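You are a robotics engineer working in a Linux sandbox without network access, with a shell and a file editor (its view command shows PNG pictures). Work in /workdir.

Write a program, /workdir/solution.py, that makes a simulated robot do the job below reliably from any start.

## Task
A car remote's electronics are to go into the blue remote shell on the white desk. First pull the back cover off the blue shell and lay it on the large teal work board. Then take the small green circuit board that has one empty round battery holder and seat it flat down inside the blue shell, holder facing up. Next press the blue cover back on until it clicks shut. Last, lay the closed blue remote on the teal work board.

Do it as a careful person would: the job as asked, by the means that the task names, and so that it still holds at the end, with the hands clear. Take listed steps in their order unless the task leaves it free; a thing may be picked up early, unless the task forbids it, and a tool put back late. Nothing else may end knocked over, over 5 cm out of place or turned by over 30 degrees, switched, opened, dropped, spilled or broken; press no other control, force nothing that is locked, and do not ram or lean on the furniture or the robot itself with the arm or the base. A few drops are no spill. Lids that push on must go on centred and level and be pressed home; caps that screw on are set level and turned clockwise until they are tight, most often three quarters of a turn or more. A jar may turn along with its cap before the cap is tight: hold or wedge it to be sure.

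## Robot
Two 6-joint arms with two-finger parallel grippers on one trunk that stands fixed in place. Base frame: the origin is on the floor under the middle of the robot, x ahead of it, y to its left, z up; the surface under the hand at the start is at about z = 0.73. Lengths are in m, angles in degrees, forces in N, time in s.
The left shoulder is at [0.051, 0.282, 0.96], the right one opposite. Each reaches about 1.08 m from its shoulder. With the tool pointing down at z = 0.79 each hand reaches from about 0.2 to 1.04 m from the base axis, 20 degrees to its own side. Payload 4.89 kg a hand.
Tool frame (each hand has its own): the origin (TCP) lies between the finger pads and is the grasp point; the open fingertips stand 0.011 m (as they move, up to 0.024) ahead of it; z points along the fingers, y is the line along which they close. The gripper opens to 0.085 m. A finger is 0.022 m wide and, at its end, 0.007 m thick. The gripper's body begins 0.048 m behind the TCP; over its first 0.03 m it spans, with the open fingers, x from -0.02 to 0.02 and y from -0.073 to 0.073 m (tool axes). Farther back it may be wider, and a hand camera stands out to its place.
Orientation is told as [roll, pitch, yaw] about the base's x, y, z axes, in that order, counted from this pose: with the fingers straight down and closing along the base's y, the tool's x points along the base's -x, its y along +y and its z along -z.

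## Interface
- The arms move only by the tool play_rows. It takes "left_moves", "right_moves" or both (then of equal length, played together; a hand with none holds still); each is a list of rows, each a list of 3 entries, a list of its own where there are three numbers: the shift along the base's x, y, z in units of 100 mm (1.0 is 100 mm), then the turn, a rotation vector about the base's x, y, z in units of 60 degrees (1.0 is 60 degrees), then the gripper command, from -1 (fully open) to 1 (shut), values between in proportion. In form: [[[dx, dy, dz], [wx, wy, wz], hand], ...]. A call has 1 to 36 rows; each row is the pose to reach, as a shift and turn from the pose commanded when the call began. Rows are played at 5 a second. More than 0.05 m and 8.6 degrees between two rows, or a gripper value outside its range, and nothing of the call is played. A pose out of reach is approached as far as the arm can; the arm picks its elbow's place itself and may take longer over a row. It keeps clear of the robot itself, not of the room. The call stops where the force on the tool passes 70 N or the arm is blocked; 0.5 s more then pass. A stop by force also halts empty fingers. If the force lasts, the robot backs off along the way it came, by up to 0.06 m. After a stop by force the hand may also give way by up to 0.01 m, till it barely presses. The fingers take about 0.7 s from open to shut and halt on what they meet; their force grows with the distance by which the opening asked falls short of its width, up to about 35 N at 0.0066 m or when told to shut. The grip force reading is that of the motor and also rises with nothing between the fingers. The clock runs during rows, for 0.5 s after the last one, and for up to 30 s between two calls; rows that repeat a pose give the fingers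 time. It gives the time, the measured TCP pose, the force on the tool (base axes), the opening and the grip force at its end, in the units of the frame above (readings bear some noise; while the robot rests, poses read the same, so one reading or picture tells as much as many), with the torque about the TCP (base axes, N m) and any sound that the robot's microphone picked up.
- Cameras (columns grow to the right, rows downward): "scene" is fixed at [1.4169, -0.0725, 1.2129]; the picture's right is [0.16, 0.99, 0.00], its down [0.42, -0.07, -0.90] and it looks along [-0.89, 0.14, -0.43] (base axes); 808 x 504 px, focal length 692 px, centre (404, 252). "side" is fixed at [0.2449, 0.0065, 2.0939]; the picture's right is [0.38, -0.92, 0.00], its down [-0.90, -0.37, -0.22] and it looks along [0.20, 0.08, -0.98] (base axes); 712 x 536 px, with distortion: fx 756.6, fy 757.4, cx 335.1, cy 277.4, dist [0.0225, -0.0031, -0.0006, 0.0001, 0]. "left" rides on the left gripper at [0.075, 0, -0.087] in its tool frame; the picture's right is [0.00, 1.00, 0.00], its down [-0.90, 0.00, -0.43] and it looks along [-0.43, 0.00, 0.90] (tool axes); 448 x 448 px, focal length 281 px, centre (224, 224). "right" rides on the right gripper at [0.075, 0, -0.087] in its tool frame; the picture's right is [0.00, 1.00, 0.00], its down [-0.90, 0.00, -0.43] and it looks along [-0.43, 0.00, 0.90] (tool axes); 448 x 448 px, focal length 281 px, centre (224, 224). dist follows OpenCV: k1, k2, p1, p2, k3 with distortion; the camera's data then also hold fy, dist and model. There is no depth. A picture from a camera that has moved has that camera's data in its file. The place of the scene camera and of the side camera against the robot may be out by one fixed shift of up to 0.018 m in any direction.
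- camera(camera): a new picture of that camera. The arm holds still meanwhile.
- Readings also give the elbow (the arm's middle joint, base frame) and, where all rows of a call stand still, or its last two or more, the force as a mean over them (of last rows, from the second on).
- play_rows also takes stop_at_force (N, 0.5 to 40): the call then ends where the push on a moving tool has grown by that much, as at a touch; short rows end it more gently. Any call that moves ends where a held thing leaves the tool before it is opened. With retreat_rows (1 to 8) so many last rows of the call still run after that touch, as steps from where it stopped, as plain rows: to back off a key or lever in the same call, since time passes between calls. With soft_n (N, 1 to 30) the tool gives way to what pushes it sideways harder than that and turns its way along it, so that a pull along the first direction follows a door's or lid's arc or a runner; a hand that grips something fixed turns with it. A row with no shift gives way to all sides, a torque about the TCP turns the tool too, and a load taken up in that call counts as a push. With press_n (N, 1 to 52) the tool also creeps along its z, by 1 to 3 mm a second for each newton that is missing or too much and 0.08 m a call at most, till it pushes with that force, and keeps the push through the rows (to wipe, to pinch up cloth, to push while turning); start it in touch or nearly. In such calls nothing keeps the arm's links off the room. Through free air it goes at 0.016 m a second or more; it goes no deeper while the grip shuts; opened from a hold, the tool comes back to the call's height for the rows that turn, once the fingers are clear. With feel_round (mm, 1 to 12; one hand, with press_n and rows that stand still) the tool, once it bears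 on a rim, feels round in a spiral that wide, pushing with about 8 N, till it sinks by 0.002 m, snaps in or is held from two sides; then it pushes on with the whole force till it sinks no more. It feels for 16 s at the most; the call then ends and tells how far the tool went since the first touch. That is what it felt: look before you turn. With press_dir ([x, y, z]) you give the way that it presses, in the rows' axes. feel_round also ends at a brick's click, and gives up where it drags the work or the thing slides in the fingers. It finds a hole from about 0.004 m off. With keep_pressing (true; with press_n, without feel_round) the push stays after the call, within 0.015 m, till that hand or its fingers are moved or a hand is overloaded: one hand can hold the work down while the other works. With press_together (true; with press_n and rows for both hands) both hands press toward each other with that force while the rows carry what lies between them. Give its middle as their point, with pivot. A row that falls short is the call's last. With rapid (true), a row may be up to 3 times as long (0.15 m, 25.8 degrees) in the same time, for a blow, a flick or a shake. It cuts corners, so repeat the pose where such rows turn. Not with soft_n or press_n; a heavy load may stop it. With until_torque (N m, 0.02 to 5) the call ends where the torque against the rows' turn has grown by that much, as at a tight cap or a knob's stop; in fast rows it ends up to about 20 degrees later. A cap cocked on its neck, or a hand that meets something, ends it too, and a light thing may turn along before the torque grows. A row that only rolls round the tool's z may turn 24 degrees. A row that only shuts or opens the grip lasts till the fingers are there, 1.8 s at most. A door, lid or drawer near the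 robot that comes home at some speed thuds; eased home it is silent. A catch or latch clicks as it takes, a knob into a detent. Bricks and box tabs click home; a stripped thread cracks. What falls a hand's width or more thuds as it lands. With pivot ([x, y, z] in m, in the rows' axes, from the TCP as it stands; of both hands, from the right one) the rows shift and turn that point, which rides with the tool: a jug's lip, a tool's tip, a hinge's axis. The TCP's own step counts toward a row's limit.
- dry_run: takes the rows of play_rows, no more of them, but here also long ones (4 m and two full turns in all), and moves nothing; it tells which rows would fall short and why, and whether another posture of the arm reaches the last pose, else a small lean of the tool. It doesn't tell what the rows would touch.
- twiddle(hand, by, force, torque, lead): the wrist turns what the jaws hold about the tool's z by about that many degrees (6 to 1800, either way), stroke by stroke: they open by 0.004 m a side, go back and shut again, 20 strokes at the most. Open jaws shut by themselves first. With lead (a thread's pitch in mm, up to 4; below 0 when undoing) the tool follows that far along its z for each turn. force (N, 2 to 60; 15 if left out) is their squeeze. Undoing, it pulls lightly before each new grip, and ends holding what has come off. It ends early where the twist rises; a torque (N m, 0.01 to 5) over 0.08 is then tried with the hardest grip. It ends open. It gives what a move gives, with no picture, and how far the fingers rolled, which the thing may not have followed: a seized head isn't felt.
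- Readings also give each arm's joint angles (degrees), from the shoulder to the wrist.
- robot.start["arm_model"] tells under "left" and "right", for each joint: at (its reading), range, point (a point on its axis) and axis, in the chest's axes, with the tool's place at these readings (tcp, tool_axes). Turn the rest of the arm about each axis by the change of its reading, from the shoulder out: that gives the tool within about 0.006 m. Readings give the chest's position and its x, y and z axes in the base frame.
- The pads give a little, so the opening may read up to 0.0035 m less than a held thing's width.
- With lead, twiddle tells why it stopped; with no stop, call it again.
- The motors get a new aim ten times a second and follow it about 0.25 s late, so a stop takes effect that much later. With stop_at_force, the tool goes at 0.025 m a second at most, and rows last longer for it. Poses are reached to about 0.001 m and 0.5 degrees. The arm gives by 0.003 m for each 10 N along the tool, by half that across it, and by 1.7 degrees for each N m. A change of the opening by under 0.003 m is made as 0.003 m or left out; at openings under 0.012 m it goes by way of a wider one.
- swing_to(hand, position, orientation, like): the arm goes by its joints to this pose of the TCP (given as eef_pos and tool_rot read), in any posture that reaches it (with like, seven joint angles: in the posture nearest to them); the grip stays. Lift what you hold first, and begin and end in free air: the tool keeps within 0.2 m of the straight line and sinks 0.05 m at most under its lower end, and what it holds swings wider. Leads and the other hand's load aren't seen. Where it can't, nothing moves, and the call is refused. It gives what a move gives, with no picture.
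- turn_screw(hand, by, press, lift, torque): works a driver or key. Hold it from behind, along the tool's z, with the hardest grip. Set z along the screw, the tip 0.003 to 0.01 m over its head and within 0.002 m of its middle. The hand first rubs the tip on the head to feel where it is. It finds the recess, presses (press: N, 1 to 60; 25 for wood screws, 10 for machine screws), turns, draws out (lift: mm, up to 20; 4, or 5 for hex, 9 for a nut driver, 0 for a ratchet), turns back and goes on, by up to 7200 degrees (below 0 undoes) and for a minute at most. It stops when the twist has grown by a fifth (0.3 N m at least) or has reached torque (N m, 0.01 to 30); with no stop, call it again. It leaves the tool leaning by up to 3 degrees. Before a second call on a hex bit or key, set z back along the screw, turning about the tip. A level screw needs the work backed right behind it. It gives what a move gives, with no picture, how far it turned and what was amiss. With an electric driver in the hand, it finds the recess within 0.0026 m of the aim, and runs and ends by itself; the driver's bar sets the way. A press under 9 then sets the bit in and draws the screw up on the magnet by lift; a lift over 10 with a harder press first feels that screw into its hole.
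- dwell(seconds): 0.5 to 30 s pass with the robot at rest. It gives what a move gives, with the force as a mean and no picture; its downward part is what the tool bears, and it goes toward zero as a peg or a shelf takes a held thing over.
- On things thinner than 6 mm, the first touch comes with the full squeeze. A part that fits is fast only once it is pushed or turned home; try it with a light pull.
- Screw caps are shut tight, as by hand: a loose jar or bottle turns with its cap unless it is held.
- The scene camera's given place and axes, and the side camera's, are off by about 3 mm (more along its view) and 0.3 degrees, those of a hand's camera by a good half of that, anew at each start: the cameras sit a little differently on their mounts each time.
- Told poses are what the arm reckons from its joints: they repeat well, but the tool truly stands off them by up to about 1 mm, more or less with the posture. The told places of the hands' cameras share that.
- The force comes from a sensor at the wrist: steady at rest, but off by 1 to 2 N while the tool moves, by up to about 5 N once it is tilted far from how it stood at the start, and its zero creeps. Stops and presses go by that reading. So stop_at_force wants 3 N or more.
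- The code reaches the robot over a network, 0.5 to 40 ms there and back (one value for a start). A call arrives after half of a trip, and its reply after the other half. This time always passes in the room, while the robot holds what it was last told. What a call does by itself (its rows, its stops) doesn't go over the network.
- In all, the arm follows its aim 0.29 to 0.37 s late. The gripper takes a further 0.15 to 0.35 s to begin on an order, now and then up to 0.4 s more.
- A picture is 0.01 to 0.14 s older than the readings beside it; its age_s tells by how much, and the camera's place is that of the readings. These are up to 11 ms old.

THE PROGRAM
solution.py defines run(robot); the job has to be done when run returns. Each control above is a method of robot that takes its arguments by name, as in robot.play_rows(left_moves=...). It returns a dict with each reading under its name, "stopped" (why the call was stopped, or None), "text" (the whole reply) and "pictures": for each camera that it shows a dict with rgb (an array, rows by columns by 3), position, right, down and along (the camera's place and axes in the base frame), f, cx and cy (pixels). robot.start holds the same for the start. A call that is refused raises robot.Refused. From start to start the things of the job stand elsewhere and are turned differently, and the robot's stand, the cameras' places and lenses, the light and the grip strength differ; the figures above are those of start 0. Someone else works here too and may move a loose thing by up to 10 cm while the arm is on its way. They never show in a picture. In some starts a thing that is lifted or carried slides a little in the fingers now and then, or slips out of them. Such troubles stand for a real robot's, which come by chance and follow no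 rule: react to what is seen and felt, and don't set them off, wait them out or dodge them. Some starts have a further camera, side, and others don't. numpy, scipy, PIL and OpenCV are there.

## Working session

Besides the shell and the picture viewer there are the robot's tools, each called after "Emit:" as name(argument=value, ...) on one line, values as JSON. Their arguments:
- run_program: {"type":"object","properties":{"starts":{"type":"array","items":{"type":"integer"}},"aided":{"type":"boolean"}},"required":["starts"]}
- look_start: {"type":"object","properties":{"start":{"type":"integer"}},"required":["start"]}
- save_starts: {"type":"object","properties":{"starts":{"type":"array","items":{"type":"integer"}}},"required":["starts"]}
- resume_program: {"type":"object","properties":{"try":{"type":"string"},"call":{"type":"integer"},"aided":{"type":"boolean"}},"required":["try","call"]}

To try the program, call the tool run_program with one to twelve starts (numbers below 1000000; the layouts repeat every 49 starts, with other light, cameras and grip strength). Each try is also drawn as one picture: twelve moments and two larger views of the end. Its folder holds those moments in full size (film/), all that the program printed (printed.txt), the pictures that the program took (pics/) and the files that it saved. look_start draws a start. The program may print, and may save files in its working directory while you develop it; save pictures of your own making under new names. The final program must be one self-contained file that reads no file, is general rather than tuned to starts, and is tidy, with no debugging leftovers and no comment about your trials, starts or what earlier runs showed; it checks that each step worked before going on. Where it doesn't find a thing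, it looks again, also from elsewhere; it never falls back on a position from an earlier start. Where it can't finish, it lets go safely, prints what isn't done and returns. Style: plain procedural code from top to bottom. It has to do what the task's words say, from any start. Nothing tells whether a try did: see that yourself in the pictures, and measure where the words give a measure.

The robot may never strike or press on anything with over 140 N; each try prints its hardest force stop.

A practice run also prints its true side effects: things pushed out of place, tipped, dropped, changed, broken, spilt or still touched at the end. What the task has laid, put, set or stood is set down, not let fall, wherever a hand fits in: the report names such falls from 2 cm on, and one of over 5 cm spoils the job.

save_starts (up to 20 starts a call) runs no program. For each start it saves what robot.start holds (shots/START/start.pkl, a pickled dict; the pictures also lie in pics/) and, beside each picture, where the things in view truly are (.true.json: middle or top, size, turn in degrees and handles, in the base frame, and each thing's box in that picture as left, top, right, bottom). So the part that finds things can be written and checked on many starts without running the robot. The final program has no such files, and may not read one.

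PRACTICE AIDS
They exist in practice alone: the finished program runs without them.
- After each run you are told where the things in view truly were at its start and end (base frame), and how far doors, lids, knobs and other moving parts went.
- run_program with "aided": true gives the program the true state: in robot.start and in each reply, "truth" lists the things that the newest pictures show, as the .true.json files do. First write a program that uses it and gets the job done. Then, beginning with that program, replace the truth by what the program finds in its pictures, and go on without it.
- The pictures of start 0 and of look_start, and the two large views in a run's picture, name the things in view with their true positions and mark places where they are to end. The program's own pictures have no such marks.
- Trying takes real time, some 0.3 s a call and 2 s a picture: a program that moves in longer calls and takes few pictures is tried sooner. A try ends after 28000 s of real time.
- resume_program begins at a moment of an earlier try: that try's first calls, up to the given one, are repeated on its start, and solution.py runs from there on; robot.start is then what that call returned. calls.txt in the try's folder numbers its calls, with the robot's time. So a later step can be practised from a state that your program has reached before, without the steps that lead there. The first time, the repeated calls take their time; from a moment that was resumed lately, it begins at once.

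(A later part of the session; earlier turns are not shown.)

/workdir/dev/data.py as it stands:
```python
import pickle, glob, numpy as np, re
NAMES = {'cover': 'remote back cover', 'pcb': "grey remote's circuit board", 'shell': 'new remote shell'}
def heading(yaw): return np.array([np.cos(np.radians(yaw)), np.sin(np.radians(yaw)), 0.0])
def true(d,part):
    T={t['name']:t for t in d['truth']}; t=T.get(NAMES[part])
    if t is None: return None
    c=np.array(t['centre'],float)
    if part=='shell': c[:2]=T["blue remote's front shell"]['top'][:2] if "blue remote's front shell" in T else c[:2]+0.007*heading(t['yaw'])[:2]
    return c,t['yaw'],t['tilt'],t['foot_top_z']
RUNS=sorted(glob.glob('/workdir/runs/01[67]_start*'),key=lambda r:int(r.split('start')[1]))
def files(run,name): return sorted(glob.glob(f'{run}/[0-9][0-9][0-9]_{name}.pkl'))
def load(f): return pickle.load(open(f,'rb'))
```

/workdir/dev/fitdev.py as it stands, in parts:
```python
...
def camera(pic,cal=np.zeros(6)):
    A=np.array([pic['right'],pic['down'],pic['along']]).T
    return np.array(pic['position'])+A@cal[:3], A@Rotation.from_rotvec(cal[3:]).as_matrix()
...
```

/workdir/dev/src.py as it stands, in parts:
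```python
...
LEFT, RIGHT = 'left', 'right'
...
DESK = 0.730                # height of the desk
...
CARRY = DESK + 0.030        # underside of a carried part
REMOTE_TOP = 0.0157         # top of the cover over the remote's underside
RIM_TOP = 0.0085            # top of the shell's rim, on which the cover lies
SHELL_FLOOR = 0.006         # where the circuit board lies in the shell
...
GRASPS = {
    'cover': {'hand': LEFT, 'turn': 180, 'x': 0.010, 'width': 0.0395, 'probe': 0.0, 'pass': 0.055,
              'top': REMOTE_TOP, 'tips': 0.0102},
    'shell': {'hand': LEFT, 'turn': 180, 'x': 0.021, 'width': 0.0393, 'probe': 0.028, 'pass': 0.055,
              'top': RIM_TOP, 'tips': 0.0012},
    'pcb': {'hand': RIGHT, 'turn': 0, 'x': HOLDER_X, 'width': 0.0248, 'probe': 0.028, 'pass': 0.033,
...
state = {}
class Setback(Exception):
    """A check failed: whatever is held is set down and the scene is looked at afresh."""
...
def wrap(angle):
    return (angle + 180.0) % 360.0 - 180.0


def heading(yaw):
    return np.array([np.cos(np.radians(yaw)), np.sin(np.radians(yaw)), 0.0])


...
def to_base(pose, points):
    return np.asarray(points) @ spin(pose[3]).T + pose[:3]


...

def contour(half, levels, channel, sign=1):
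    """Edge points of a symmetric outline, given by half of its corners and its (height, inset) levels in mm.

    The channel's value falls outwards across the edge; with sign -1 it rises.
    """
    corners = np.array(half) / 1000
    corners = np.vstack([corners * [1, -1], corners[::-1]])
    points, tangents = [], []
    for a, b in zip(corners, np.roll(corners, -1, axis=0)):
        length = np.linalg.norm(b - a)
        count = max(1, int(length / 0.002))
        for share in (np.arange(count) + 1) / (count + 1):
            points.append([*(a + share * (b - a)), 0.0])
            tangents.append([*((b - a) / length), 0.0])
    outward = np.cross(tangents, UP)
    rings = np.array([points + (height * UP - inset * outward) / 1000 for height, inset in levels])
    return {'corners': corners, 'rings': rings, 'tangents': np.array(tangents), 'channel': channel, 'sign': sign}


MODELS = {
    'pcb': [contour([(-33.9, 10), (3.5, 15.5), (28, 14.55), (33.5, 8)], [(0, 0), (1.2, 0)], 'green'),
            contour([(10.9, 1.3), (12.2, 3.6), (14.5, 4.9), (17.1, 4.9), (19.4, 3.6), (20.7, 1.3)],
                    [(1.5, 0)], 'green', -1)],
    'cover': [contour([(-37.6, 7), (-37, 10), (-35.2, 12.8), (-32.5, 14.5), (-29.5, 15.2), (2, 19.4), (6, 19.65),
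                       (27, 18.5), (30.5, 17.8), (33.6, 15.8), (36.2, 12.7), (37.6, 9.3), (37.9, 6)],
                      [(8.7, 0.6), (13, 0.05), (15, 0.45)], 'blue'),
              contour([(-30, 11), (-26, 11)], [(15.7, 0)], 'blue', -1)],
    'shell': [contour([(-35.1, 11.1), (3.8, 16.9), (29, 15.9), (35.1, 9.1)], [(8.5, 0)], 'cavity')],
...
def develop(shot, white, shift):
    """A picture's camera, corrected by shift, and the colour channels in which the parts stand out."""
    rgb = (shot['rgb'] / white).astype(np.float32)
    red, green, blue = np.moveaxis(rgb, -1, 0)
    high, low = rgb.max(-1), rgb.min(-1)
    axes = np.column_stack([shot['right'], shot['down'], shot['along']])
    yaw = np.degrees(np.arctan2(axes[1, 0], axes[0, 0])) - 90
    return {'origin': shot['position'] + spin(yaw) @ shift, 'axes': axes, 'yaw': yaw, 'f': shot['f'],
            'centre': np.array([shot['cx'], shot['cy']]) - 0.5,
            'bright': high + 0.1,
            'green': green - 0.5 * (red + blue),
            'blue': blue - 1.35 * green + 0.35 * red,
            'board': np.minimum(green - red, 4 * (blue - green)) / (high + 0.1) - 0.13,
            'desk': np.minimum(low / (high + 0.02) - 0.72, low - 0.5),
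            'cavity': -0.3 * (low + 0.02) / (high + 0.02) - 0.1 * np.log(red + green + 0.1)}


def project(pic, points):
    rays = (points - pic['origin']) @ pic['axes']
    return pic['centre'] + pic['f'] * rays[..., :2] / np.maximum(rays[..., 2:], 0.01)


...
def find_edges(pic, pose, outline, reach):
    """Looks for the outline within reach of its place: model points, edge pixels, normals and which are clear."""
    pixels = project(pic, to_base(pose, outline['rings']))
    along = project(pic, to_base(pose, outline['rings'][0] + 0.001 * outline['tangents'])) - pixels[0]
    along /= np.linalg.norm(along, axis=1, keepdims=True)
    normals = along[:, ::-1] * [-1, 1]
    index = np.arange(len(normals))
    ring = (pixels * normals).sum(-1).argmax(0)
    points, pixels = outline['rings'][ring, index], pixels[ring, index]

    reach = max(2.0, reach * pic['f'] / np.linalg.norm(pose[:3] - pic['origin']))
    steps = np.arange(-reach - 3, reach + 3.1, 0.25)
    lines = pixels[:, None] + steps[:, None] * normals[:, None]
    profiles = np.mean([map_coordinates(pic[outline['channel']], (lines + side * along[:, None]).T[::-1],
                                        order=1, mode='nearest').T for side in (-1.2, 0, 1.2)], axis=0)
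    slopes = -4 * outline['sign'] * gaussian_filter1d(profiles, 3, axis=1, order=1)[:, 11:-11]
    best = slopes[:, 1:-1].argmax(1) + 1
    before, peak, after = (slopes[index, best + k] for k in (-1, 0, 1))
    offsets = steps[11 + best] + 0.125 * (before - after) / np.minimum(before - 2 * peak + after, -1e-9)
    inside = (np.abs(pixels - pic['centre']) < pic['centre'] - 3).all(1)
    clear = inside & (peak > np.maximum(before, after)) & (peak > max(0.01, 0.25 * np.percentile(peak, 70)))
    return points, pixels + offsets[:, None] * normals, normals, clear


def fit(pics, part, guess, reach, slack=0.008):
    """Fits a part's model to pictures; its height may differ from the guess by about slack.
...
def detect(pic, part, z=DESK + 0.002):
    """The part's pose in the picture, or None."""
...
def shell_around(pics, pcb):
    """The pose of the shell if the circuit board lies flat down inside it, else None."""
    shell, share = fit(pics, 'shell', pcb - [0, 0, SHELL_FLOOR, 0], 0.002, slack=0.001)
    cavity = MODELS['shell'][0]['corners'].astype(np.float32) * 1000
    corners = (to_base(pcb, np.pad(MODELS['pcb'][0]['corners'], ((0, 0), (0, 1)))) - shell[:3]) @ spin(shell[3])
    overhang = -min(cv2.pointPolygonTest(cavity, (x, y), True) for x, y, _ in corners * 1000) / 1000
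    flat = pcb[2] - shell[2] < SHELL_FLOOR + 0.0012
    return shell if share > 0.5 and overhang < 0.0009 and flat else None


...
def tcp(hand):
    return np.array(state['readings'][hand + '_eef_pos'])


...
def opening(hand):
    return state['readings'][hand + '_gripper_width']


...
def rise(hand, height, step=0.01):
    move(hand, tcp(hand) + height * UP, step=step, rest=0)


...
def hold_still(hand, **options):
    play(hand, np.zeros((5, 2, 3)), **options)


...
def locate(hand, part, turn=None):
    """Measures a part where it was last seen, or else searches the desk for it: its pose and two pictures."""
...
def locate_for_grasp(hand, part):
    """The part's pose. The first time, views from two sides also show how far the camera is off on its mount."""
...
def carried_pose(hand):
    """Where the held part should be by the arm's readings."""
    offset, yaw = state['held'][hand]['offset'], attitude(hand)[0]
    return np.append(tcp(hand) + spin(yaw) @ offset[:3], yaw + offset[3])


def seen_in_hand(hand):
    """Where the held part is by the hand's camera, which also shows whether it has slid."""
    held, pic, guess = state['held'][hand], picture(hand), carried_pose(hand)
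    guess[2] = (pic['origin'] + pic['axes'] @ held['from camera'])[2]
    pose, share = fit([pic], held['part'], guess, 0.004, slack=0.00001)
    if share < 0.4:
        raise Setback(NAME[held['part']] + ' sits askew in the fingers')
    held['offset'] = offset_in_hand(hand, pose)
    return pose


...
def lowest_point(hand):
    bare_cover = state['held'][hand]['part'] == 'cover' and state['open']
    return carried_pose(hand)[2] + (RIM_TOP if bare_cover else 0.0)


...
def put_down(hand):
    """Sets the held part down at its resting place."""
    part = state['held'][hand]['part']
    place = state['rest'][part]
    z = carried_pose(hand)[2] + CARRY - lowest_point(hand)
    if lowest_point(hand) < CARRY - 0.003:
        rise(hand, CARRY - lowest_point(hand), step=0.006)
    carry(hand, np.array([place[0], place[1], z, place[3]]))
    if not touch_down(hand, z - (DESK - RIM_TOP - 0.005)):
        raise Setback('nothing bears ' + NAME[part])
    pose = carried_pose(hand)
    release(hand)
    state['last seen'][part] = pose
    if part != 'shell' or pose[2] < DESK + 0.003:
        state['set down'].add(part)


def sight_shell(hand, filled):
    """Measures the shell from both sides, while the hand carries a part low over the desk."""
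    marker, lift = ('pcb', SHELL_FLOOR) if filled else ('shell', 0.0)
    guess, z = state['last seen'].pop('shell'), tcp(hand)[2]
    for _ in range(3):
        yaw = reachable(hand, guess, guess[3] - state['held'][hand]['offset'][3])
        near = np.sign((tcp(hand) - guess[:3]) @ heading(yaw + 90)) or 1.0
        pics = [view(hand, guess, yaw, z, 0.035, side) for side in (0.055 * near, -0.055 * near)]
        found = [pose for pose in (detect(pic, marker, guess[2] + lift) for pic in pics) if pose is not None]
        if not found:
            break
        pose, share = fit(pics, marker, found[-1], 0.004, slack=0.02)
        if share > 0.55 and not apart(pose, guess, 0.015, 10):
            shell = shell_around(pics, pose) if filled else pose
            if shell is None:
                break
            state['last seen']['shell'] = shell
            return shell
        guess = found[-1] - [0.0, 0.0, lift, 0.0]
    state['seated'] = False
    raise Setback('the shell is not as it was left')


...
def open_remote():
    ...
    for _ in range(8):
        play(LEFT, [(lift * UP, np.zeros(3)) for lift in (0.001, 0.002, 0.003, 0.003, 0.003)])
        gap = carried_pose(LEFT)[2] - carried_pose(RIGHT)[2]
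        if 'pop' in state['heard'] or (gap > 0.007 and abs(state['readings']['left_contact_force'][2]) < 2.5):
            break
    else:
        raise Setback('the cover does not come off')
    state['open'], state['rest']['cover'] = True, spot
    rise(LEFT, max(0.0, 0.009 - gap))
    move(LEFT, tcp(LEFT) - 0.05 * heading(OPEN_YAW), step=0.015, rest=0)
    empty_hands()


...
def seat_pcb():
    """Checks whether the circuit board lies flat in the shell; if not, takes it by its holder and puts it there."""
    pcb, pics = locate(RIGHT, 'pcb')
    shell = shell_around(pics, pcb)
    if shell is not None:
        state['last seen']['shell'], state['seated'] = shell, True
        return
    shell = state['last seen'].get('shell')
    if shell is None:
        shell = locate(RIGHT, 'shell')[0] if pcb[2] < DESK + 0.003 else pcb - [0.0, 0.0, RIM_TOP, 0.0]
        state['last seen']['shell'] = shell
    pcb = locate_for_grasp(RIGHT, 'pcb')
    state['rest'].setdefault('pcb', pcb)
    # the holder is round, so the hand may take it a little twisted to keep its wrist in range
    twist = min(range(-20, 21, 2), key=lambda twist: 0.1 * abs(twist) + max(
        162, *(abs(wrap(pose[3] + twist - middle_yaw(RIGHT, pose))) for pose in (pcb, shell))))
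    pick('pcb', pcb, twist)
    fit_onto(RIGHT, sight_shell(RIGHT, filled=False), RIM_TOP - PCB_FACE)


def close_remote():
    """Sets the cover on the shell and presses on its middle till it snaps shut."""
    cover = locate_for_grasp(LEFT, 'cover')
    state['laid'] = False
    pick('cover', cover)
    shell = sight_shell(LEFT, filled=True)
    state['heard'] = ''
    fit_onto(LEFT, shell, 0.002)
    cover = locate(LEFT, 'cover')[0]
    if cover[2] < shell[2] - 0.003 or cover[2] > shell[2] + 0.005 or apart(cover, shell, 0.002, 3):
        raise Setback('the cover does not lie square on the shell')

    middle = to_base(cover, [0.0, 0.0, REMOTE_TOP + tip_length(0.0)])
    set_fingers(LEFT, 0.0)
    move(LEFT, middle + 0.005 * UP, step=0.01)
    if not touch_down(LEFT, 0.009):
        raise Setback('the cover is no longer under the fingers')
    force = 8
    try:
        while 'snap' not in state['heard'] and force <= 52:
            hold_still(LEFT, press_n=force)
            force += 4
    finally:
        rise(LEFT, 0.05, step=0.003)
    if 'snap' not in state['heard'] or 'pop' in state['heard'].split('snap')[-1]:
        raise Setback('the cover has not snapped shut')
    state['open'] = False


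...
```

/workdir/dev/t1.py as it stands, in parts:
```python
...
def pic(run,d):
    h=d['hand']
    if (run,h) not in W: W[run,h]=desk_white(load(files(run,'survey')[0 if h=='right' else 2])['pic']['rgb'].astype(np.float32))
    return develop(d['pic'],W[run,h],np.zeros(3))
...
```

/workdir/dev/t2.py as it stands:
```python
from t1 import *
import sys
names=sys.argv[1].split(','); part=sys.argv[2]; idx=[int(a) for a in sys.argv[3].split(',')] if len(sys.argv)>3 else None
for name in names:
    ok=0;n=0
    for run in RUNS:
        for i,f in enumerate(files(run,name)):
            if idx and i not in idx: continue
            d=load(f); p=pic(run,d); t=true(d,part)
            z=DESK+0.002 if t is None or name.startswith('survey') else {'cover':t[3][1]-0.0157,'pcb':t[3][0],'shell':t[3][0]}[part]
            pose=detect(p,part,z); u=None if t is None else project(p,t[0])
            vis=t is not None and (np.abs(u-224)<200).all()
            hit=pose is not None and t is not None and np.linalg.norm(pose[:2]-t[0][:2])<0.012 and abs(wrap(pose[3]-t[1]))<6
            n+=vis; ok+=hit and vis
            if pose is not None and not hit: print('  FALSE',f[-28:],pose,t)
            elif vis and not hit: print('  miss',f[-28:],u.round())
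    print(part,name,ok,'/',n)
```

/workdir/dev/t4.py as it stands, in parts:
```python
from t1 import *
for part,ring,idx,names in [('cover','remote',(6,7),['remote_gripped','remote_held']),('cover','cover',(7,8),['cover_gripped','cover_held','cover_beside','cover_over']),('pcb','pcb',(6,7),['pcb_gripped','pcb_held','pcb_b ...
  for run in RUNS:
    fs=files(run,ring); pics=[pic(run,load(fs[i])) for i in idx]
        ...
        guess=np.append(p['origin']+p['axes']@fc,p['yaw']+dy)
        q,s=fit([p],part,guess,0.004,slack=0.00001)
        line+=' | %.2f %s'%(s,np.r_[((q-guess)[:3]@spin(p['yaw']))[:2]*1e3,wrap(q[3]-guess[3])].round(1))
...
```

```bash
cd /workdir/dev; cat > t5.py <<'E'
from t1 import *
def draw(p,rgb,part,pose,box,sc=3,reach=0.0):
    x0,y0,x1,y1=box
    ch=p[MODELS[part][0]['channel']]; g=np.clip(128+ch*500,0,255).astype(np.uint8)
    ims=[cv2.resize(np.ascontiguousarray(a[y0:y1,x0:x1]),None,fx=sc,fy=sc,interpolation=cv2.INTER_CUBIC) for a in (rgb,np.dstack([g]*3))]
    for o in MODELS[part]:
        pts,found,n,clear=find_edges(p,pose,o,reach); pr=project(p,to_base(pose,pts))
        for a,b,c in zip(pr,found,clear):
            cv2.circle(ims[1],tuple(((a-[x0,y0]+0.5)*sc).astype(int).tolist()),1,(0,255,0),-1)
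            if c: cv2.circle(ims[1],tuple(((b-[x0,y0]+0.5)*sc).astype(int).tolist()),1,(255,0,0),-1)
    return np.vstack(ims)
if __name__=='__main__':
  out=[]
  for k,n in [(40,'remote_gripped'),(21,'remote_gripped'),(0,'remote_gripped'),(40,'remote_held'),(37,'remote_gripped')]:
    run=[r for r in RUNS if r.endswith('start%d'%k)][0]
    fs=files(run,'remote'); pics=[pic(run,load(fs[i])) for i in (6,7)]
    pose,s=fit(pics,'cover',detect(pics[0],'cover',0.732),0.004,slack=0.02)
    d=load(files(run,'remote_gripped')[0]); p=pic(run,d); fc=(pose[:3]-p['origin'])@p['axes']; dy=pose[3]-p['yaw']
    d=load(files(run,n)[0]); p=pic(run,d); guess=np.append(p['origin']+p['axes']@fc,p['yaw']+dy)
    out.append(draw(p,d['pic']['rgb'],'cover',guess,(170,200,280,365),3,0.004))
  cv2.imwrite('v.png',np.hstack(out)[...,::-1])
E
python3 t5.py
```

```text
(no output)
```

View /workdir/dev/v.png

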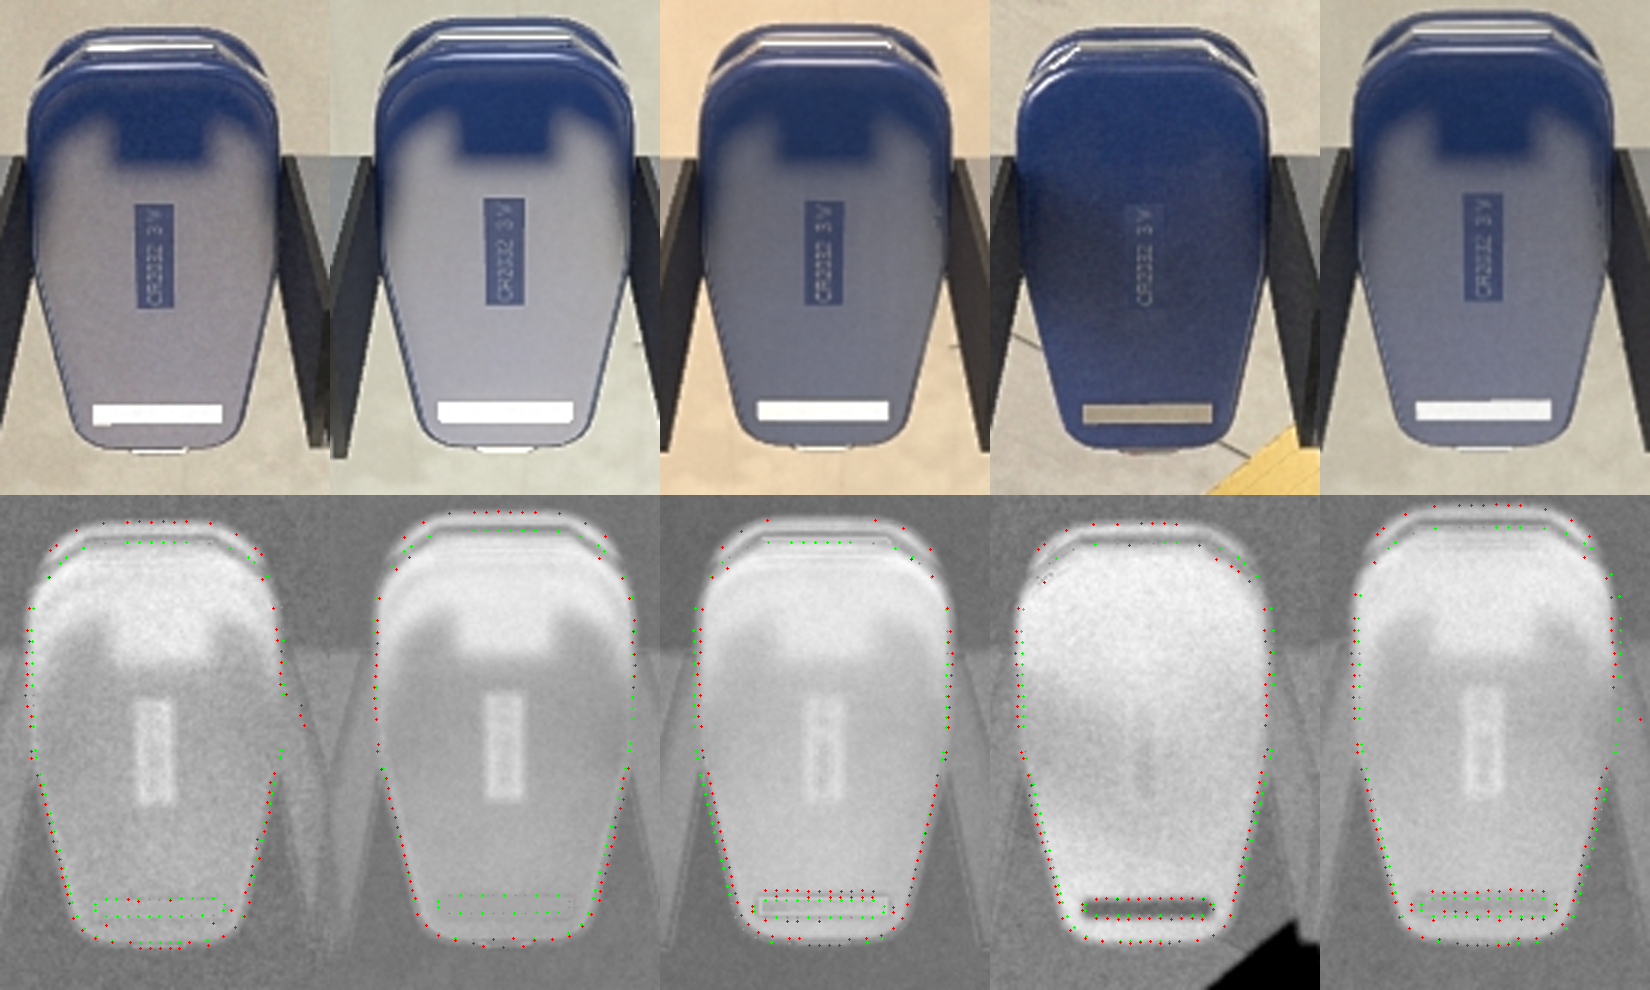

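```bash
cd /workdir/dev; cat > ed.py <<'E'
s=open('/workdir/dev/src.py').read()
def rep(a,b,n=1):
    global s
    assert s.count(a)==n,(a,s.count(a))
    s=s.replace(a,b)
def between(a,b,new):
    global s
    i=s.index(a); j=s.index(b,i); s=s[:i]+new+s[j:]
def save(): open('/workdir/dev/src.py','w').write(s)
E
python3 - <<'E'
from ed import *
rep("def contour(half, levels, channel, sign=1):","def contour(half, levels, channel):")
rep("The channel's value falls outwards across the edge; with sign -1 it rises.","The channel is one whose value falls outwards across the edge.")
rep(", 'channel': channel, 'sign': sign}",", 'channel': channel}")
rep("""(20.7, 1.3)],
                    [(1.5, 0)], 'green', -1)],""","""(20.7, 1.3)],
                    [(1.5, 0)], 'red')],""")
rep("[(15.7, 0)], 'blue', -1)","[(15.7, 0)], 'red')")
rep("-4 * outline['sign'] * gauss","-4 * gauss")
rep("""            'bright': high + 0.1,
""","""            'bright': high + 0.1,
            'red': red,
""")
rep("""    flat = pcb[2] - shell[2] < SHELL_FLOOR + 0.0012
    return shell if share > 0.5 and overhang < 0.0009 and flat else None""","""    flat = pcb[2] - shell[2] < SHELL_FLOOR + 0.0018 and abs(pcb[2] - DESK - SHELL_FLOOR) < 0.003
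    return shell if share > 0.72 and overhang < 0.0004 and flat else None""")
rep("""    shell = shell_around(pics, pcb)
    if shell is not None:""","""    shell = shell_around(pics, pcb) if 'pcb' in state['rest'] else None
    if shell is not None:""")
rep("""guess, 0.004, slack=0.00001)
    if share < 0.4:""","""guess, 0.003, slack=0.00001)
    if share < 0.35:""")
save()
E
sed -i 's/guess,0.004,slack=0.00001/guess,0.003,slack=0.00001/' t4.py
export OMP_NUM_THREADS=1; (python3 t2.py survey,survey2,final cover; python3 t2.py survey,survey2 pcb; python3 t2.py survey shell | grep -v miss) > /tmp/a.txt & python3 t4.py > /tmp/b.txt; wait; cat /tmp/a.txt /tmp/b.txt | cut -c1-170
```

```text
  FALSE s/017_start33/003_survey.pkl [  0.53  -0.09   0.74 179.57] None
cover survey 47 / 47
cover survey2 22 / 22
cover final 12 / 12
  miss ns/016_start0/003_survey.pkl [ 94. 280.]
  miss s/017_start17/004_survey.pkl [ 63. 373.]
  miss s/017_start37/003_survey.pkl [ 42. 374.]
pcb survey 40 / 43
pcb survey2 24 / 24
  FALSE ns/017_start2/003_survey.pkl [ 0.53 -0.13  0.76  6.97] (array([ 0.53, -0.14,  0.73]), -180.0, 0, [0.73, 0.739])
  FALSE ns/016_start3/004_survey.pkl [ 0.62 -0.04  0.74  1.23] (array([ 0.63, -0.04,  0.73]), -180.0, 0, [0.73, 0.739])
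shell survey 2 / 48
_start0 remote 0.90 | 0.83 [-0.1  0.6 -0.1] | 0.92 [-0.1  0.3  0.1]
_start1 remote 0.89 | 0.88 [ 0.5 -0.  -0.2] | 0.93 [ 0.1 -0.1 -0. ]
_start2 remote 0.85 | 0.88 [ 0.4  0.1 -0.1] | 0.91 [ 0.3 -0.1  0.1]
_start3 remote 0.90 | 0.84 [-0.2 -0.2 -0.1] | 0.91 [-0.2 -0.3  0.1]
_start5 remote 0.97 | 0.93 [ 0.7 -0.  -0. ] | 0.92 [ 0.5 -0.4  0. ]
start12 remote 0.91 | 0.90 [-0.2  0.1 -0.1] | 0.94 [-0.4 -0.1 -0. ]
start17 remote 0.92 | 0.91 [ 0.6 -0.8 -0.1] | 0.97 [ 0.4 -1.   0. ]
start21 remote 0.85 | 0.87 [1.1 0.2 0.5] | 0.96 [ 1.  -0.2  0.4]
start33 remote 0.91 | 0.90 [ 0.5 -0.1 -0.2] | 0.95 [ 0.3 -0.2  0. ]
start37 remote 0.88 | 0.84 [ 0.  -0.8  0.2] | 0.94 [ 0.1 -1.1  0.3]
start40 remote 0.87 | 0.78 [ 0.2 -0.6  0.3] | 0.94 [ 0.1 -0.8  0.4]
start45 remote 0.95 | 0.94 [ 0.  -0.4  0.1] | 0.87 [ 0.1 -1.   0.2]
_start0 cover 0.99 | 0.97 [-0.7  0.4  0.1] | 0.97 [-0.7  0.4  0.2] | 0.94 [-0.7  0.5  0.5] | 0.93 [-0.9  0.3  0. ]
_start1 cover 1.00 | 0.92 [ 0.1 -0.2 -0. ] | 0.94 [ 0.1 -0.2 -0. ] | 0.91 [ 0.2 -0.4 -0. ] | 0.90 [-0.  -0.3 -0. ]
_start2 cover 1.00 | 0.95 [-0.3 -0.5  0.1] | 0.96 [-0.4 -0.6  0.2] | 0.89 [-0.3 -0.2  0.2] | 0.97 [-0.6 -0.4 -0.1]
_start3 cover 0.96 | 0.84 [ 0.3 -1.2  0.1] | 0.86 [ 0.3 -1.2  0.1] | 0.84 [ 0.3 -1.1 -0.1] | 0.88 [ 0.3 -1.2  0. ]
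_start5 cover 1.00 | 0.96 [-0.9 -0.8  0.2] | 0.97 [-0.9 -0.8  0.2] | 0.91 [-1.  -0.8  0. ] | 0.94 [-1.  -0.7  0.1]
start12 cover 1.00 | 0.89 [-0.5  0.3 -0.1] | 0.93 [-0.6  0.3 -0.2] | 0.93 [-0.6  0.4 -0.1] | 0.81 [-2.1  0.3 -2. ]
start17 cover 1.00 | 0.94 [-0.3 -0.3  0.2] | 0.93 [-0.4 -0.3  0.2] | 0.93 [-0.4 -0.4  0.2] | 0.96 [-0.5 -0.3  0.1]
start21 cover 1.00 | 0.94 [-1.2 -1.1 -0. ] | 0.95 [-1.2 -1.  -0. ] | 0.97 [-1.2 -1.1  0. ] | 0.94 [-1.5 -1.2  0.1]
start33 cover 1.00 | 0.94 [0.1 0.7 0.1] | 0.92 [0.1 0.7 0. ] | 0.84 [ 0.1  0.5 -0.2] | 0.94 [-0.1  0.6  0. ]
start37 cover 0.99 | 0.97 [-0.   0.1 -0.2] | 0.97 [-0.   0.1 -0.1] | 0.97 [ 0.   0.2 -0.1] | 0.93 [-0.2  0.  -0.2]
start40 cover 1.00 | 0.93 [ 0.4 -1.1  0.3] | 0.94 [ 0.4 -1.1  0.2] | 0.12 [-1.7  0.8  0.2] | 0.11 [2.9 1.9 3.9]
start45 cover 0.95 | 0.90 [-0.3  0.1  0.1] | 0.87 [-0.3  0.   0.1] | 0.88 [-0.1  0.6 -0. ] | 0.96 [-0.3  0.3 -0.2]
_start0 pcb 1.00 | 0.74 [0.3 0.7 0.7] | 0.71 [0.3 0.6 0.7] | 0.76 [0.4 0.7 0.7] | 0.75 [-0.   0.7  0.7]
_start1 pcb 1.00 | 0.67 [-0.3  0.8 -0.8] | 0.67 [-0.3  0.8 -0.8] | 0.06 [-1.7 -0.4 -0.2] | 0.10 [-5.2 -0.2  1.7]
_start2 pcb 1.00 | 0.79 [-0.   0.3 -0.5] | 0.79 [-0.   0.2 -0.4] | 0.78 [-0.   0.2 -0.5] | 0.79 [-0.1  0.4 -0.4]
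_start3 pcb 0.99 | 0.53 [-0.6 -0.6  0.2] | 0.31 [-0.4 -1.  -0.6] | 0.21 [3.7 0.6 9.6] | 0.00 [3.1 0.5 0.1]
_start5 pcb 1.00 | 0.79 [-0.   0.4 -0.7] | 0.79 [ 0.   0.4 -0.7] | 0.79 [ 0.1  0.4 -0.7] | 0.78 [-0.2  0.4 -0.7]
start12 pcb 1.00 | 0.77 [-0.1  0.7  0.2] | 0.78 [-0.1  0.8  0.3] | 0.79 [-0.   0.8  0.2] | 0.79 [-0.3  0.7  0.2]
start17 pcb 1.00 | 0.80 [-0.2  0.3 -0.2] | 0.81 [-0.2  0.3 -0.2] | 0.10 [ 0.5 -0.9 -0.8] | 0.00 [3.5 0.2 0. ]
start21 pcb 1.00 | 0.80 [-0.1  0.1 -0.3] | 0.80 [-0.1  0.1 -0.3] | 0.79 [-0.2  0.1 -0.2] | 0.76 [-0.5  0.1 -0.3]
start33 pcb 1.00 | 0.80 [-0.4  0.2 -1. ] | 0.79 [-0.4  0.2 -1. ] | 0.79 [-0.4  0.3 -1.2] | 0.79 [-0.5  0.2 -0.9]
start37 pcb 1.00 | 0.03 [-0.4 -2.1  0.7] | 0.03 [-0.4 -2.7  2.2] | 0.06 [ 0.8 -0.4  1.1] | 0.00 [-20.4  10.  -12.6]
start40 pcb 0.96 | 0.77 [ 0.2 -0.3 -0.8] | 0.77 [ 0.2 -0.3 -0.9] | 0.79 [ 0.1 -0.3 -0.9] | 0.79 [-0.1 -0.3 -0.9]
start45 pcb 1.00 | 0.80 [0.1 0.3 0.2] | 0.79 [0.1 0.3 0.2] | 0.79 [0.2 0.3 0.2] | 0.79 [-0.   0.3  0.2]
```

```bash
cd /workdir/dev; python3 - <<'E'
from ed import *
rep("if share < 0.35:","if share < 0.45:")
rep("""    z = carried_pose(hand)[2] + CARRY - lowest_point(hand)
    if lowest_point(hand) < CARRY - 0.003:
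        rise(hand, CARRY - lowest_point(hand), step=0.006)
""","""    if lowest_point(hand) < CARRY - 0.003:
        rise(hand, CARRY - lowest_point(hand), step=0.006)
    z = carried_pose(hand)[2]
""")
rep("rise(LEFT, max(0.0, 0.009 - gap))","rise(LEFT, 0.008 - gap)")
rep("guess, z = state['last seen'].pop('shell'), tcp(hand)[2]","guess, z = state['last seen']['shell'], tcp(hand)[2]")
rep("""    state['seated'] = False
    raise Setback('the shell is not""","""    del state['last seen']['shell']
    state['seated'] = False
    raise Setback('the shell is not""")
between("    shell = shell_around(pics, pcb) if 'pcb' in","    pcb = locate_for_grasp(RIGHT","""    if 'pcb' in state['rest'] and pcb[2] > DESK + 0.003:
        shell = shell_around(pics, pcb)
        if shell is not None:
            state['last seen']['shell'], state['seated'] = shell, True
            return
        # it may have come to lie on the rim, where it hides the shell
        shell = state['last seen'].setdefault('shell', pcb - [0.0, 0.0, RIM_TOP, 0.0])
    else:
        shell = locate(RIGHT, 'shell')[0]
""")
between("    force = 8\n","    if 'snap' not in state['heard'] or","""    for force in range(8, 53, 4):
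        if 'snap' not in state['heard']:
            hold_still(LEFT, press_n=force)
    rise(LEFT, 0.05, step=0.003)
""")
save()
E
cat > wrap.py <<'E'


# ======== development wrapper
np.set_printoptions(precision=1, suppress=True, linewidth=200)
_T = {'cover': 'remote back cover', 'pcb': "grey remote's circuit board", 'shell': 'new remote shell'}
_D = {'n': 0}
def _true(part):
    T = {t['name']: t for t in state['readings'].get('truth', [])}
    t = T.get(_T[part])
    if t is None: return None
    c = np.array(t['centre'], float)
    if part == 'shell':
        c[:2] = T["blue remote's front shell"]['top'][:2] if "blue remote's front shell" in T else c[:2] + 0.007 * heading(t['yaw'])[:2]
    c[2] = t['foot_top_z'][1] - REMOTE_TOP if part == 'cover' else t['foot_top_z'][0]
    return np.append(c, t['yaw']), t['tilt']
def _mm(p): return np.array([p[0] * 1e3, p[1] * 1e3, p[2] * 1e3, wrap(p[3])])
def _say(*a): print('%.0f p%d' % (state['readings']['time_s'], _D['n']), *a)
def _cmp(part, pose):
    t = _true(part)
    return '%s %s' % (part, _mm(pose)) + ('' if t is None else ' err %s tilt %s' % (_mm(pose - t[0]), t[1]))
def _hook(name, after):
    f = globals()[name]
    def g(*a, **k):
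        r = f(*a, **k); after(r, *a, **k); return r
    globals()[name] = g
_hook('picture', lambda r, *a: _D.update(n=_D['n'] + 1))
_hook('locate_for_grasp', lambda r, h, p: _say('grasp', _cmp(p, r), 'shift', state['camera shift'][h] * 1e3))
_hook('measure', lambda r, h, p, *a: r is None and _say('not measured', p))
_hook('pick', lambda r, p, *a: _say('picked', _cmp(p, carried_pose(GRASPS[p]['hand'])), 'w %.1f' % (opening(GRASPS[p]['hand']) * 1e3)))
_hook('sight_shell', lambda r, *a, **k: _say('sight', _cmp('shell', r)))
_hook('seen_in_hand', lambda r, h: _say('held', _cmp(state['held'][h]['part'], r)))
_hook('free_place', lambda r, s, *a: _say('free', s, _mm(r)))
_hook('board_share', lambda r, pic, p: _say('board %.2f' % r, _cmp('cover', p)))
_hook('fit_onto', lambda r, h, *a: _say('placed z %.1f' % (tcp(h)[2] * 1e3 - 35), *['%s %s %s' % (p, _mm(_true(p)[0]), _true(p)[1]) for p in _T if _true(p)]))
def _around(r, pics, pcb):
    shell, share = fit(pics, 'shell', pcb - [0, 0, SHELL_FLOOR, 0], 0.002, slack=0.001)
    _say('around', r is not None, '%.2f' % share, _mm(pcb - shell), 'z %.1f' % (pcb[2] * 1e3))
_hook('shell_around', _around)
def _play(r, h, rows, **k):
    heard = [l for l in state['readings']['text'].splitlines() if l.startswith('heard')]
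    if heard: _say(heard, k, 'F', _D.get('F'))
    _D['F'] = state['readings'][h + '_contact_force']
_hook('play', _play)
E
cat > build.py <<'E'
import sys
s=open('/workdir/dev/src.py').read()
for f in sys.argv[1:]: s+=open('/workdir/dev/'+f).read()
open('/workdir/solution.py','w').write(s); compile(s,'s','exec')
E
python3 build.py wrap.py; python3 -m pyflakes src.py 2>&1 | head; wc -l src.py
```

```text
python3.13: No module named pyflakes
778 src.py
```

Emit:
run_program(starts=[0], aided=true)

```text
start 0: the program ran to its end; ended at 280 s after 186 calls; force stops 0; side effects: none; picture: runs/020_start0/film.png
truly, at the start (base frame, m): new remote shell middle [0.587, -0.09, 0.735], turned -180.0 degrees; work board middle [0.619, 0.252, 0.736], turned -112.0 degrees; grey remote's circuit board middle [0.697, -0.081, 0.732], turned 37.0 degrees; blue remote's front shell top [0.58, -0.09, 0.736], turned -180.0 degrees; small plastic bag middle [0.563, 0.215, 0.744]; small plastic bag middle [0.558, 0.298, 0.744]; open plastic bag middle [0.55, 0.405, 0.789]; bag of spare parts middle [0.75, 0.378, 0.772]; signal tester button middle [0.686, -0.275, 0.755], slid to -0.0 (shut 0.0, open 0.002); coin cell middle [0.542, -0.315, 0.736], turned -90.0 degrees; signal tester middle [0.68, -0.275, 0.741], turned -90.0 degrees; coin cell middle [0.539, -0.345, 0.736], turned -90.0 degrees; cell tester button middle [0.671, -0.365, 0.755], slid to -0.0 (shut 0.0, open 0.002); cell tray middle [0.54, -0.345, 0.733], turned 90.0 degrees; plastic job tag middle [0.682, -0.18, 0.731], turned -94.0 degrees; remote back cover middle [0.58, -0.09, 0.742], turned -180.0 degrees
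truly, at the end (base frame, m): new remote shell middle [0.647, 0.081, 0.747], turned 180.0 degrees; work board middle [0.619, 0.252, 0.736], turned -112.0 degrees; grey remote's circuit board middle [0.641, 0.081, 0.75], turned 180.0 degrees; blue remote's front shell top [0.64, 0.081, 0.748], turned 180.0 degrees; open plastic bag middle [0.55, 0.405, 0.789]; small plastic bag middle [0.558, 0.298, 0.744]; small plastic bag middle [0.563, 0.215, 0.744]; coin cell middle [0.542, -0.375, 0.736], turned -90.0 degrees; coin cell middle [0.539, -0.345, 0.736], turned -90.0 degrees; cell tray middle [0.54, -0.345, 0.733], turned 90.0 degrees; remote shell middle [0.607, -0.469, 0.741], turned 176.0 degrees; coin cell middle [0.542, -0.315, 0.736], turned -90.0 degrees; remote shell middle [0.607, -0.527, 0.741], turned 1.0 degrees; spares box latch middle [0.557, -0.585, 0.757], turned to -0.0 degrees (shut 0.0, open 80.0); cell tester button middle [0.671, -0.365, 0.755], slid to -0.0 (shut 0.0, open 0.002); cell tester middle [0.665, -0.365, 0.742], turned -90.0 degrees
truly, parts that move: signal tester button slides from 0 (shut) to 2 (open) mm: -0 at the start, -0 to -0 on the way, -0 at the end; cell tester button slides from 0 (shut) to 2 (open) mm: -0 at the start, -0 to -0 on the way, -0 at the end; spares box lid turns from 0 (shut) to 175 (open) degrees: -0 at the start, -0 to -0 on the way, -0 at the end; grey remote cell clip slides from 0 (shut) to 3 (open) mm: -0 at the start, -0 to -0 on the way, -0 at the end; spares box latch turns from 0 (shut) to 80 (open) degrees: -0 at the start, -0 to -0 on the way, -0 at the end
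11 p4 free board [ 649.6   78.6  742.  -180. ]
23 p8 grasp cover [579.7 -91.1 730.3 180. ] err [-0.3 -1.1 -0.  -0. ] tilt 0 shift [-1.2 -0.2  0. ]
39 p9 picked cover [579.4 -90.9 759.8 180. ] err [-0.6 -0.9  0.5 -0. ] tilt 0 w 39.6
41 p10 held cover [580.1 -92.8 760.2 125.6] err [-0.9 -1.8  0.9  0.6] tilt 0
60 p10 ['heard: pop'] {} F [3.0, -2.1, -18.3]
108 p12 board 1.00 cover [648.6  79.2 733.7 179.4] err [-0.4 -0.8  0.4  0.4] tilt 0
133 p21 grasp pcb [697.6 -80.9 728.3  36.5] err [ 0.6  0.1 -1.7 -0.5] tilt 0 shift [-0.7  2.3  0. ]
145 p22 picked pcb [697.6 -80.7 760.   36.5] err [0.6 0.3 0.  0.5] tilt 0 w 24.8
151 p24 sight shell [579.2 -90.9 730.  179.5] err [ 0.2 -0.9 -0.  -0.5] tilt 0
155 p25 held pcb [580.  -92.4 741.7 179. ] err [-0.  -0.4 -0.3 -0. ] tilt 0
156 p26 held pcb [579.3 -91.2 742.9 179.4] err [ 0.3 -0.2 -0.1 -0.6] tilt 0
158 p27 held pcb [579.5 -91.  741.7 179.4] err [ 0.5 -1.  -0.3 -0.6] tilt 0
163 p27 placed z 762.0 cover [649.   80.  733.3 179. ] 0 pcb [ 579.  -90.  736. -180.] 0 shell [ 579.  -90.  730. -180.] 0
167 p29 around True 0.98 [ 0.8  0.1  6.1 -0. ] z 736.7
178 p31 grasp cover [648.5  79.3 734.1 179.4] err [-0.5 -0.7  0.8  0.4] tilt 0 shift [-1.2 -0.2  0.5]
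195 p32 picked cover [649.3  80.2 751.3 179.4] err [-0.7  0.2  1.  -0.6] tilt 0 w 39.6
199 p34 around True 0.99 [ 0.7 -0.1  6.1 -0.1] z 736.3
199 p34 sight shell [578.3 -91.4 730.2 179.7] err [-0.7 -1.4  0.2 -0.3] tilt 0
202 p35 held cover [ 577.6  -92.4  736.9 -179.7] err [-0.4 -1.4  0.6  0.3] tilt 0
204 p36 held cover [578.7 -91.7 736.9 179.6] err [-0.3 -0.7  0.6 -0.4] tilt 0
205 p37 held cover [578.7 -91.7 736.9 179.5] err [-0.3 -0.7  0.6 -0.5] tilt 0
206 p38 held cover [577.7 -90.6 738.1 179.6] err [-0.3 -1.6  0.8 -0.4] tilt 0
207 p39 held cover [578.8 -91.6 737.1 179.5] err [-0.2 -0.6  0.8 -0.5] tilt 0
214 p39 placed z 763.4 cover [ 578.   -91.   731.3 -180. ] 0 pcb [ 579.  -90.  736. -180.] 0 shell [ 578.  -90.  730. -180.] 0
233 p41 ['heard: snap'] {'press_n': 28} F [-3.3, 4.9, 25.1]
243 p44 free board [ 640.1   81.5  742.  -180. ]
247 p46 grasp cover [ 578.4  -92.   731.  -179.9] err [-0.6 -1.   0.7  0.1] tilt 0 shift [-1.2 -0.2  0.5]
263 p47 picked cover [ 578.   -91.7  759.4 -179.9] err [ 0.  -0.7  1.1  0.1] tilt 0 w 39.6
277 p49 board 0.92 cover [ 639.9   80.2  743.  -179.7] err [-0.1 -0.8  0.7  0.3] tilt 0
The closed remote lies on the work board.
```

View /workdir/runs/020_start0/film.png

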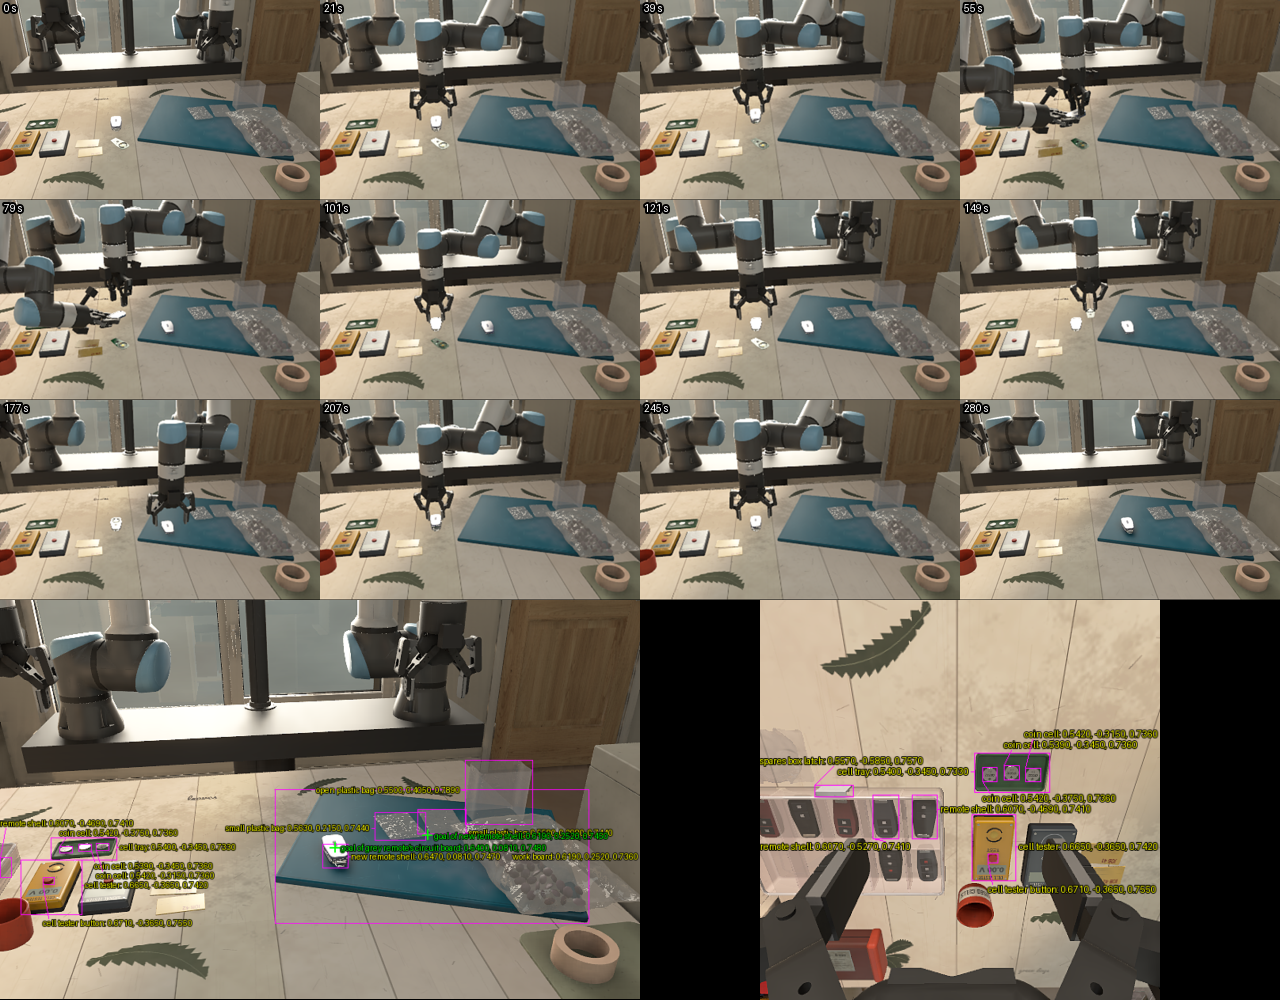

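```bash
cd /workdir/runs/020_start0; sed -n '125,142p' calls.txt | cut -c1-220; python3 - <<'E'
import json,glob,numpy as np
np.set_printoptions(precision=2,suppress=True)
fs=sorted(glob.glob('pics/*_left.json')+glob.glob('pics/*_right.json'))
for f in fs[22:42]:
    j=json.load(open(f)); A=np.array([j['right'],j['down'],j['along']]).T
    C=np.array([[0,1,0],[-0.9,0,-0.43],[-0.43,0,0.9]]).T; C/=np.linalg.norm(C,axis=0); T=A@C.T
    print(f, (np.array(j['position'])-T@[0.075,0,-0.087])*1e3, np.degrees(T[:2,2]))
E
```

```text
125 196.6 s camera
126 198.6 s play_rows
127 198.6 s camera
128 200.7 s play_rows
129 202.3 s play_rows
130 202.3 s camera
131 203.5 s play_rows
132 203.5 s camera
133 204.7 s play_rows
134 204.7 s camera
135 206.0 s play_rows
136 206.0 s camera
137 207.2 s play_rows
138 207.2 s camera
139 208.4 s play_rows
140 210.9 s play_rows
141 212.8 s play_rows
142 214.2 s play_rows
pics/100_right.json [688.36 -92.07 794.3 ] [-0.09 -0.4 ]
pics/107_right.json [710.8  -71.34 754.46] [-0.2  -0.03]
pics/111_right.json [541.48 -37.55 784.55] [0.11 0.03]
pics/113_right.json [ 539.8  -147.39  784.51] [ 0.06 -0.29]
pics/116_right.json [564.01 -92.   766.41] [0.07 0.04]
pics/118_right.json [562.98 -90.66 767.73] [-0.02 -0.45]
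pics/121_right.json [563.11 -90.61 766.41] [0.07 0.07]
pics/126_right.json [529.59 -90.68 802.24] [0.13 0.13]
pics/129_right.json [595.33 -91.69 801.51] [-0.31 -0.29]
pics/135_left.json [698.28  78.47 798.53] [-0.21 -0.02]
pics/137_left.json [632.38  78.93 799.67] [ 0.06 -0.12]
pics/147_left.json [637.51  78.1  766.83] [-0.06 -0.09]
pics/151_left.json [617.84 -37.76 783.87] [-0.1  -0.13]
pics/153_left.json [ 617.66 -146.94  784.09] [-0.16  0.  ]
pics/156_left.json [566.73 -92.53 769.75] [-0.04 -0.13]
pics/158_left.json [567.84 -91.66 769.75] [-0.04 -0.14]
pics/160_left.json [567.83 -91.66 769.75] [-0.04 -0.14]
pics/162_left.json [567.18 -90.54 771.  ] [-0.54 -0.07]
pics/165_left.json [567.94 -91.54 769.95] [-0.04 -0.14]
pics/171_left.json [627.89 -92.25 797.79] [0.07 0.44]
```

```bash
cd /workdir; cat > solution.py <<'E'
import numpy as np
def run(robot):
    np.set_printoptions(precision=2, suppress=True)
    def where():
        j = robot.camera(camera='left')['pictures']['left']
        A = np.array([j['right'], j['down'], j['along']]).T
        return np.append((np.array(j['position']) + A @ [0, 0.033, 0.131]) * 1e3, np.degrees(np.arctan2(A[1, 0], A[0, 0])))
    def go(rows): robot.play_rows(left_moves=[[(np.array(r[:3]) / 100).tolist(), [0, 0, r[3] / 60], 1.0] for r in rows])
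    go([[0, 0, 4, 0]] * 2)
    rng = np.random.default_rng(1)
    for name, via in [('direct', None), ('up', [0, 0, 5, 0]), ('diag', [0, 3, 6, 0]), ('diag+yaw', [0, 3, 6, 1.5])]:
        d = np.zeros(4)
        go([d] * 3 if via is None else [d + via] * 2 + [d + np.array(via) / 2] + [d] * 3)
        p = where(); errs = []
        for k in range(7):
            d = rng.uniform(-1, 1, 4) * [0.8, 0.8, 0, 0.5]
            go([d] * 3 if via is None else [d + via] * 2 + [d + np.array(via) / 2] + [d] * 3)
            q = where(); errs.append(q - p - d); p = q
        print(name, 'rms', np.sqrt(np.mean(np.square(errs), 0)), 'max', np.abs(errs).max(0))
        go([[0, 0, -k, 0] for k in (1, 2, 3, 4, 5, 5)]); print('   descent', where() - p - [0, 0, -5, 0]); go([[0, 0, 5, 0]] * 2)
E
```

```text
(no output)
```

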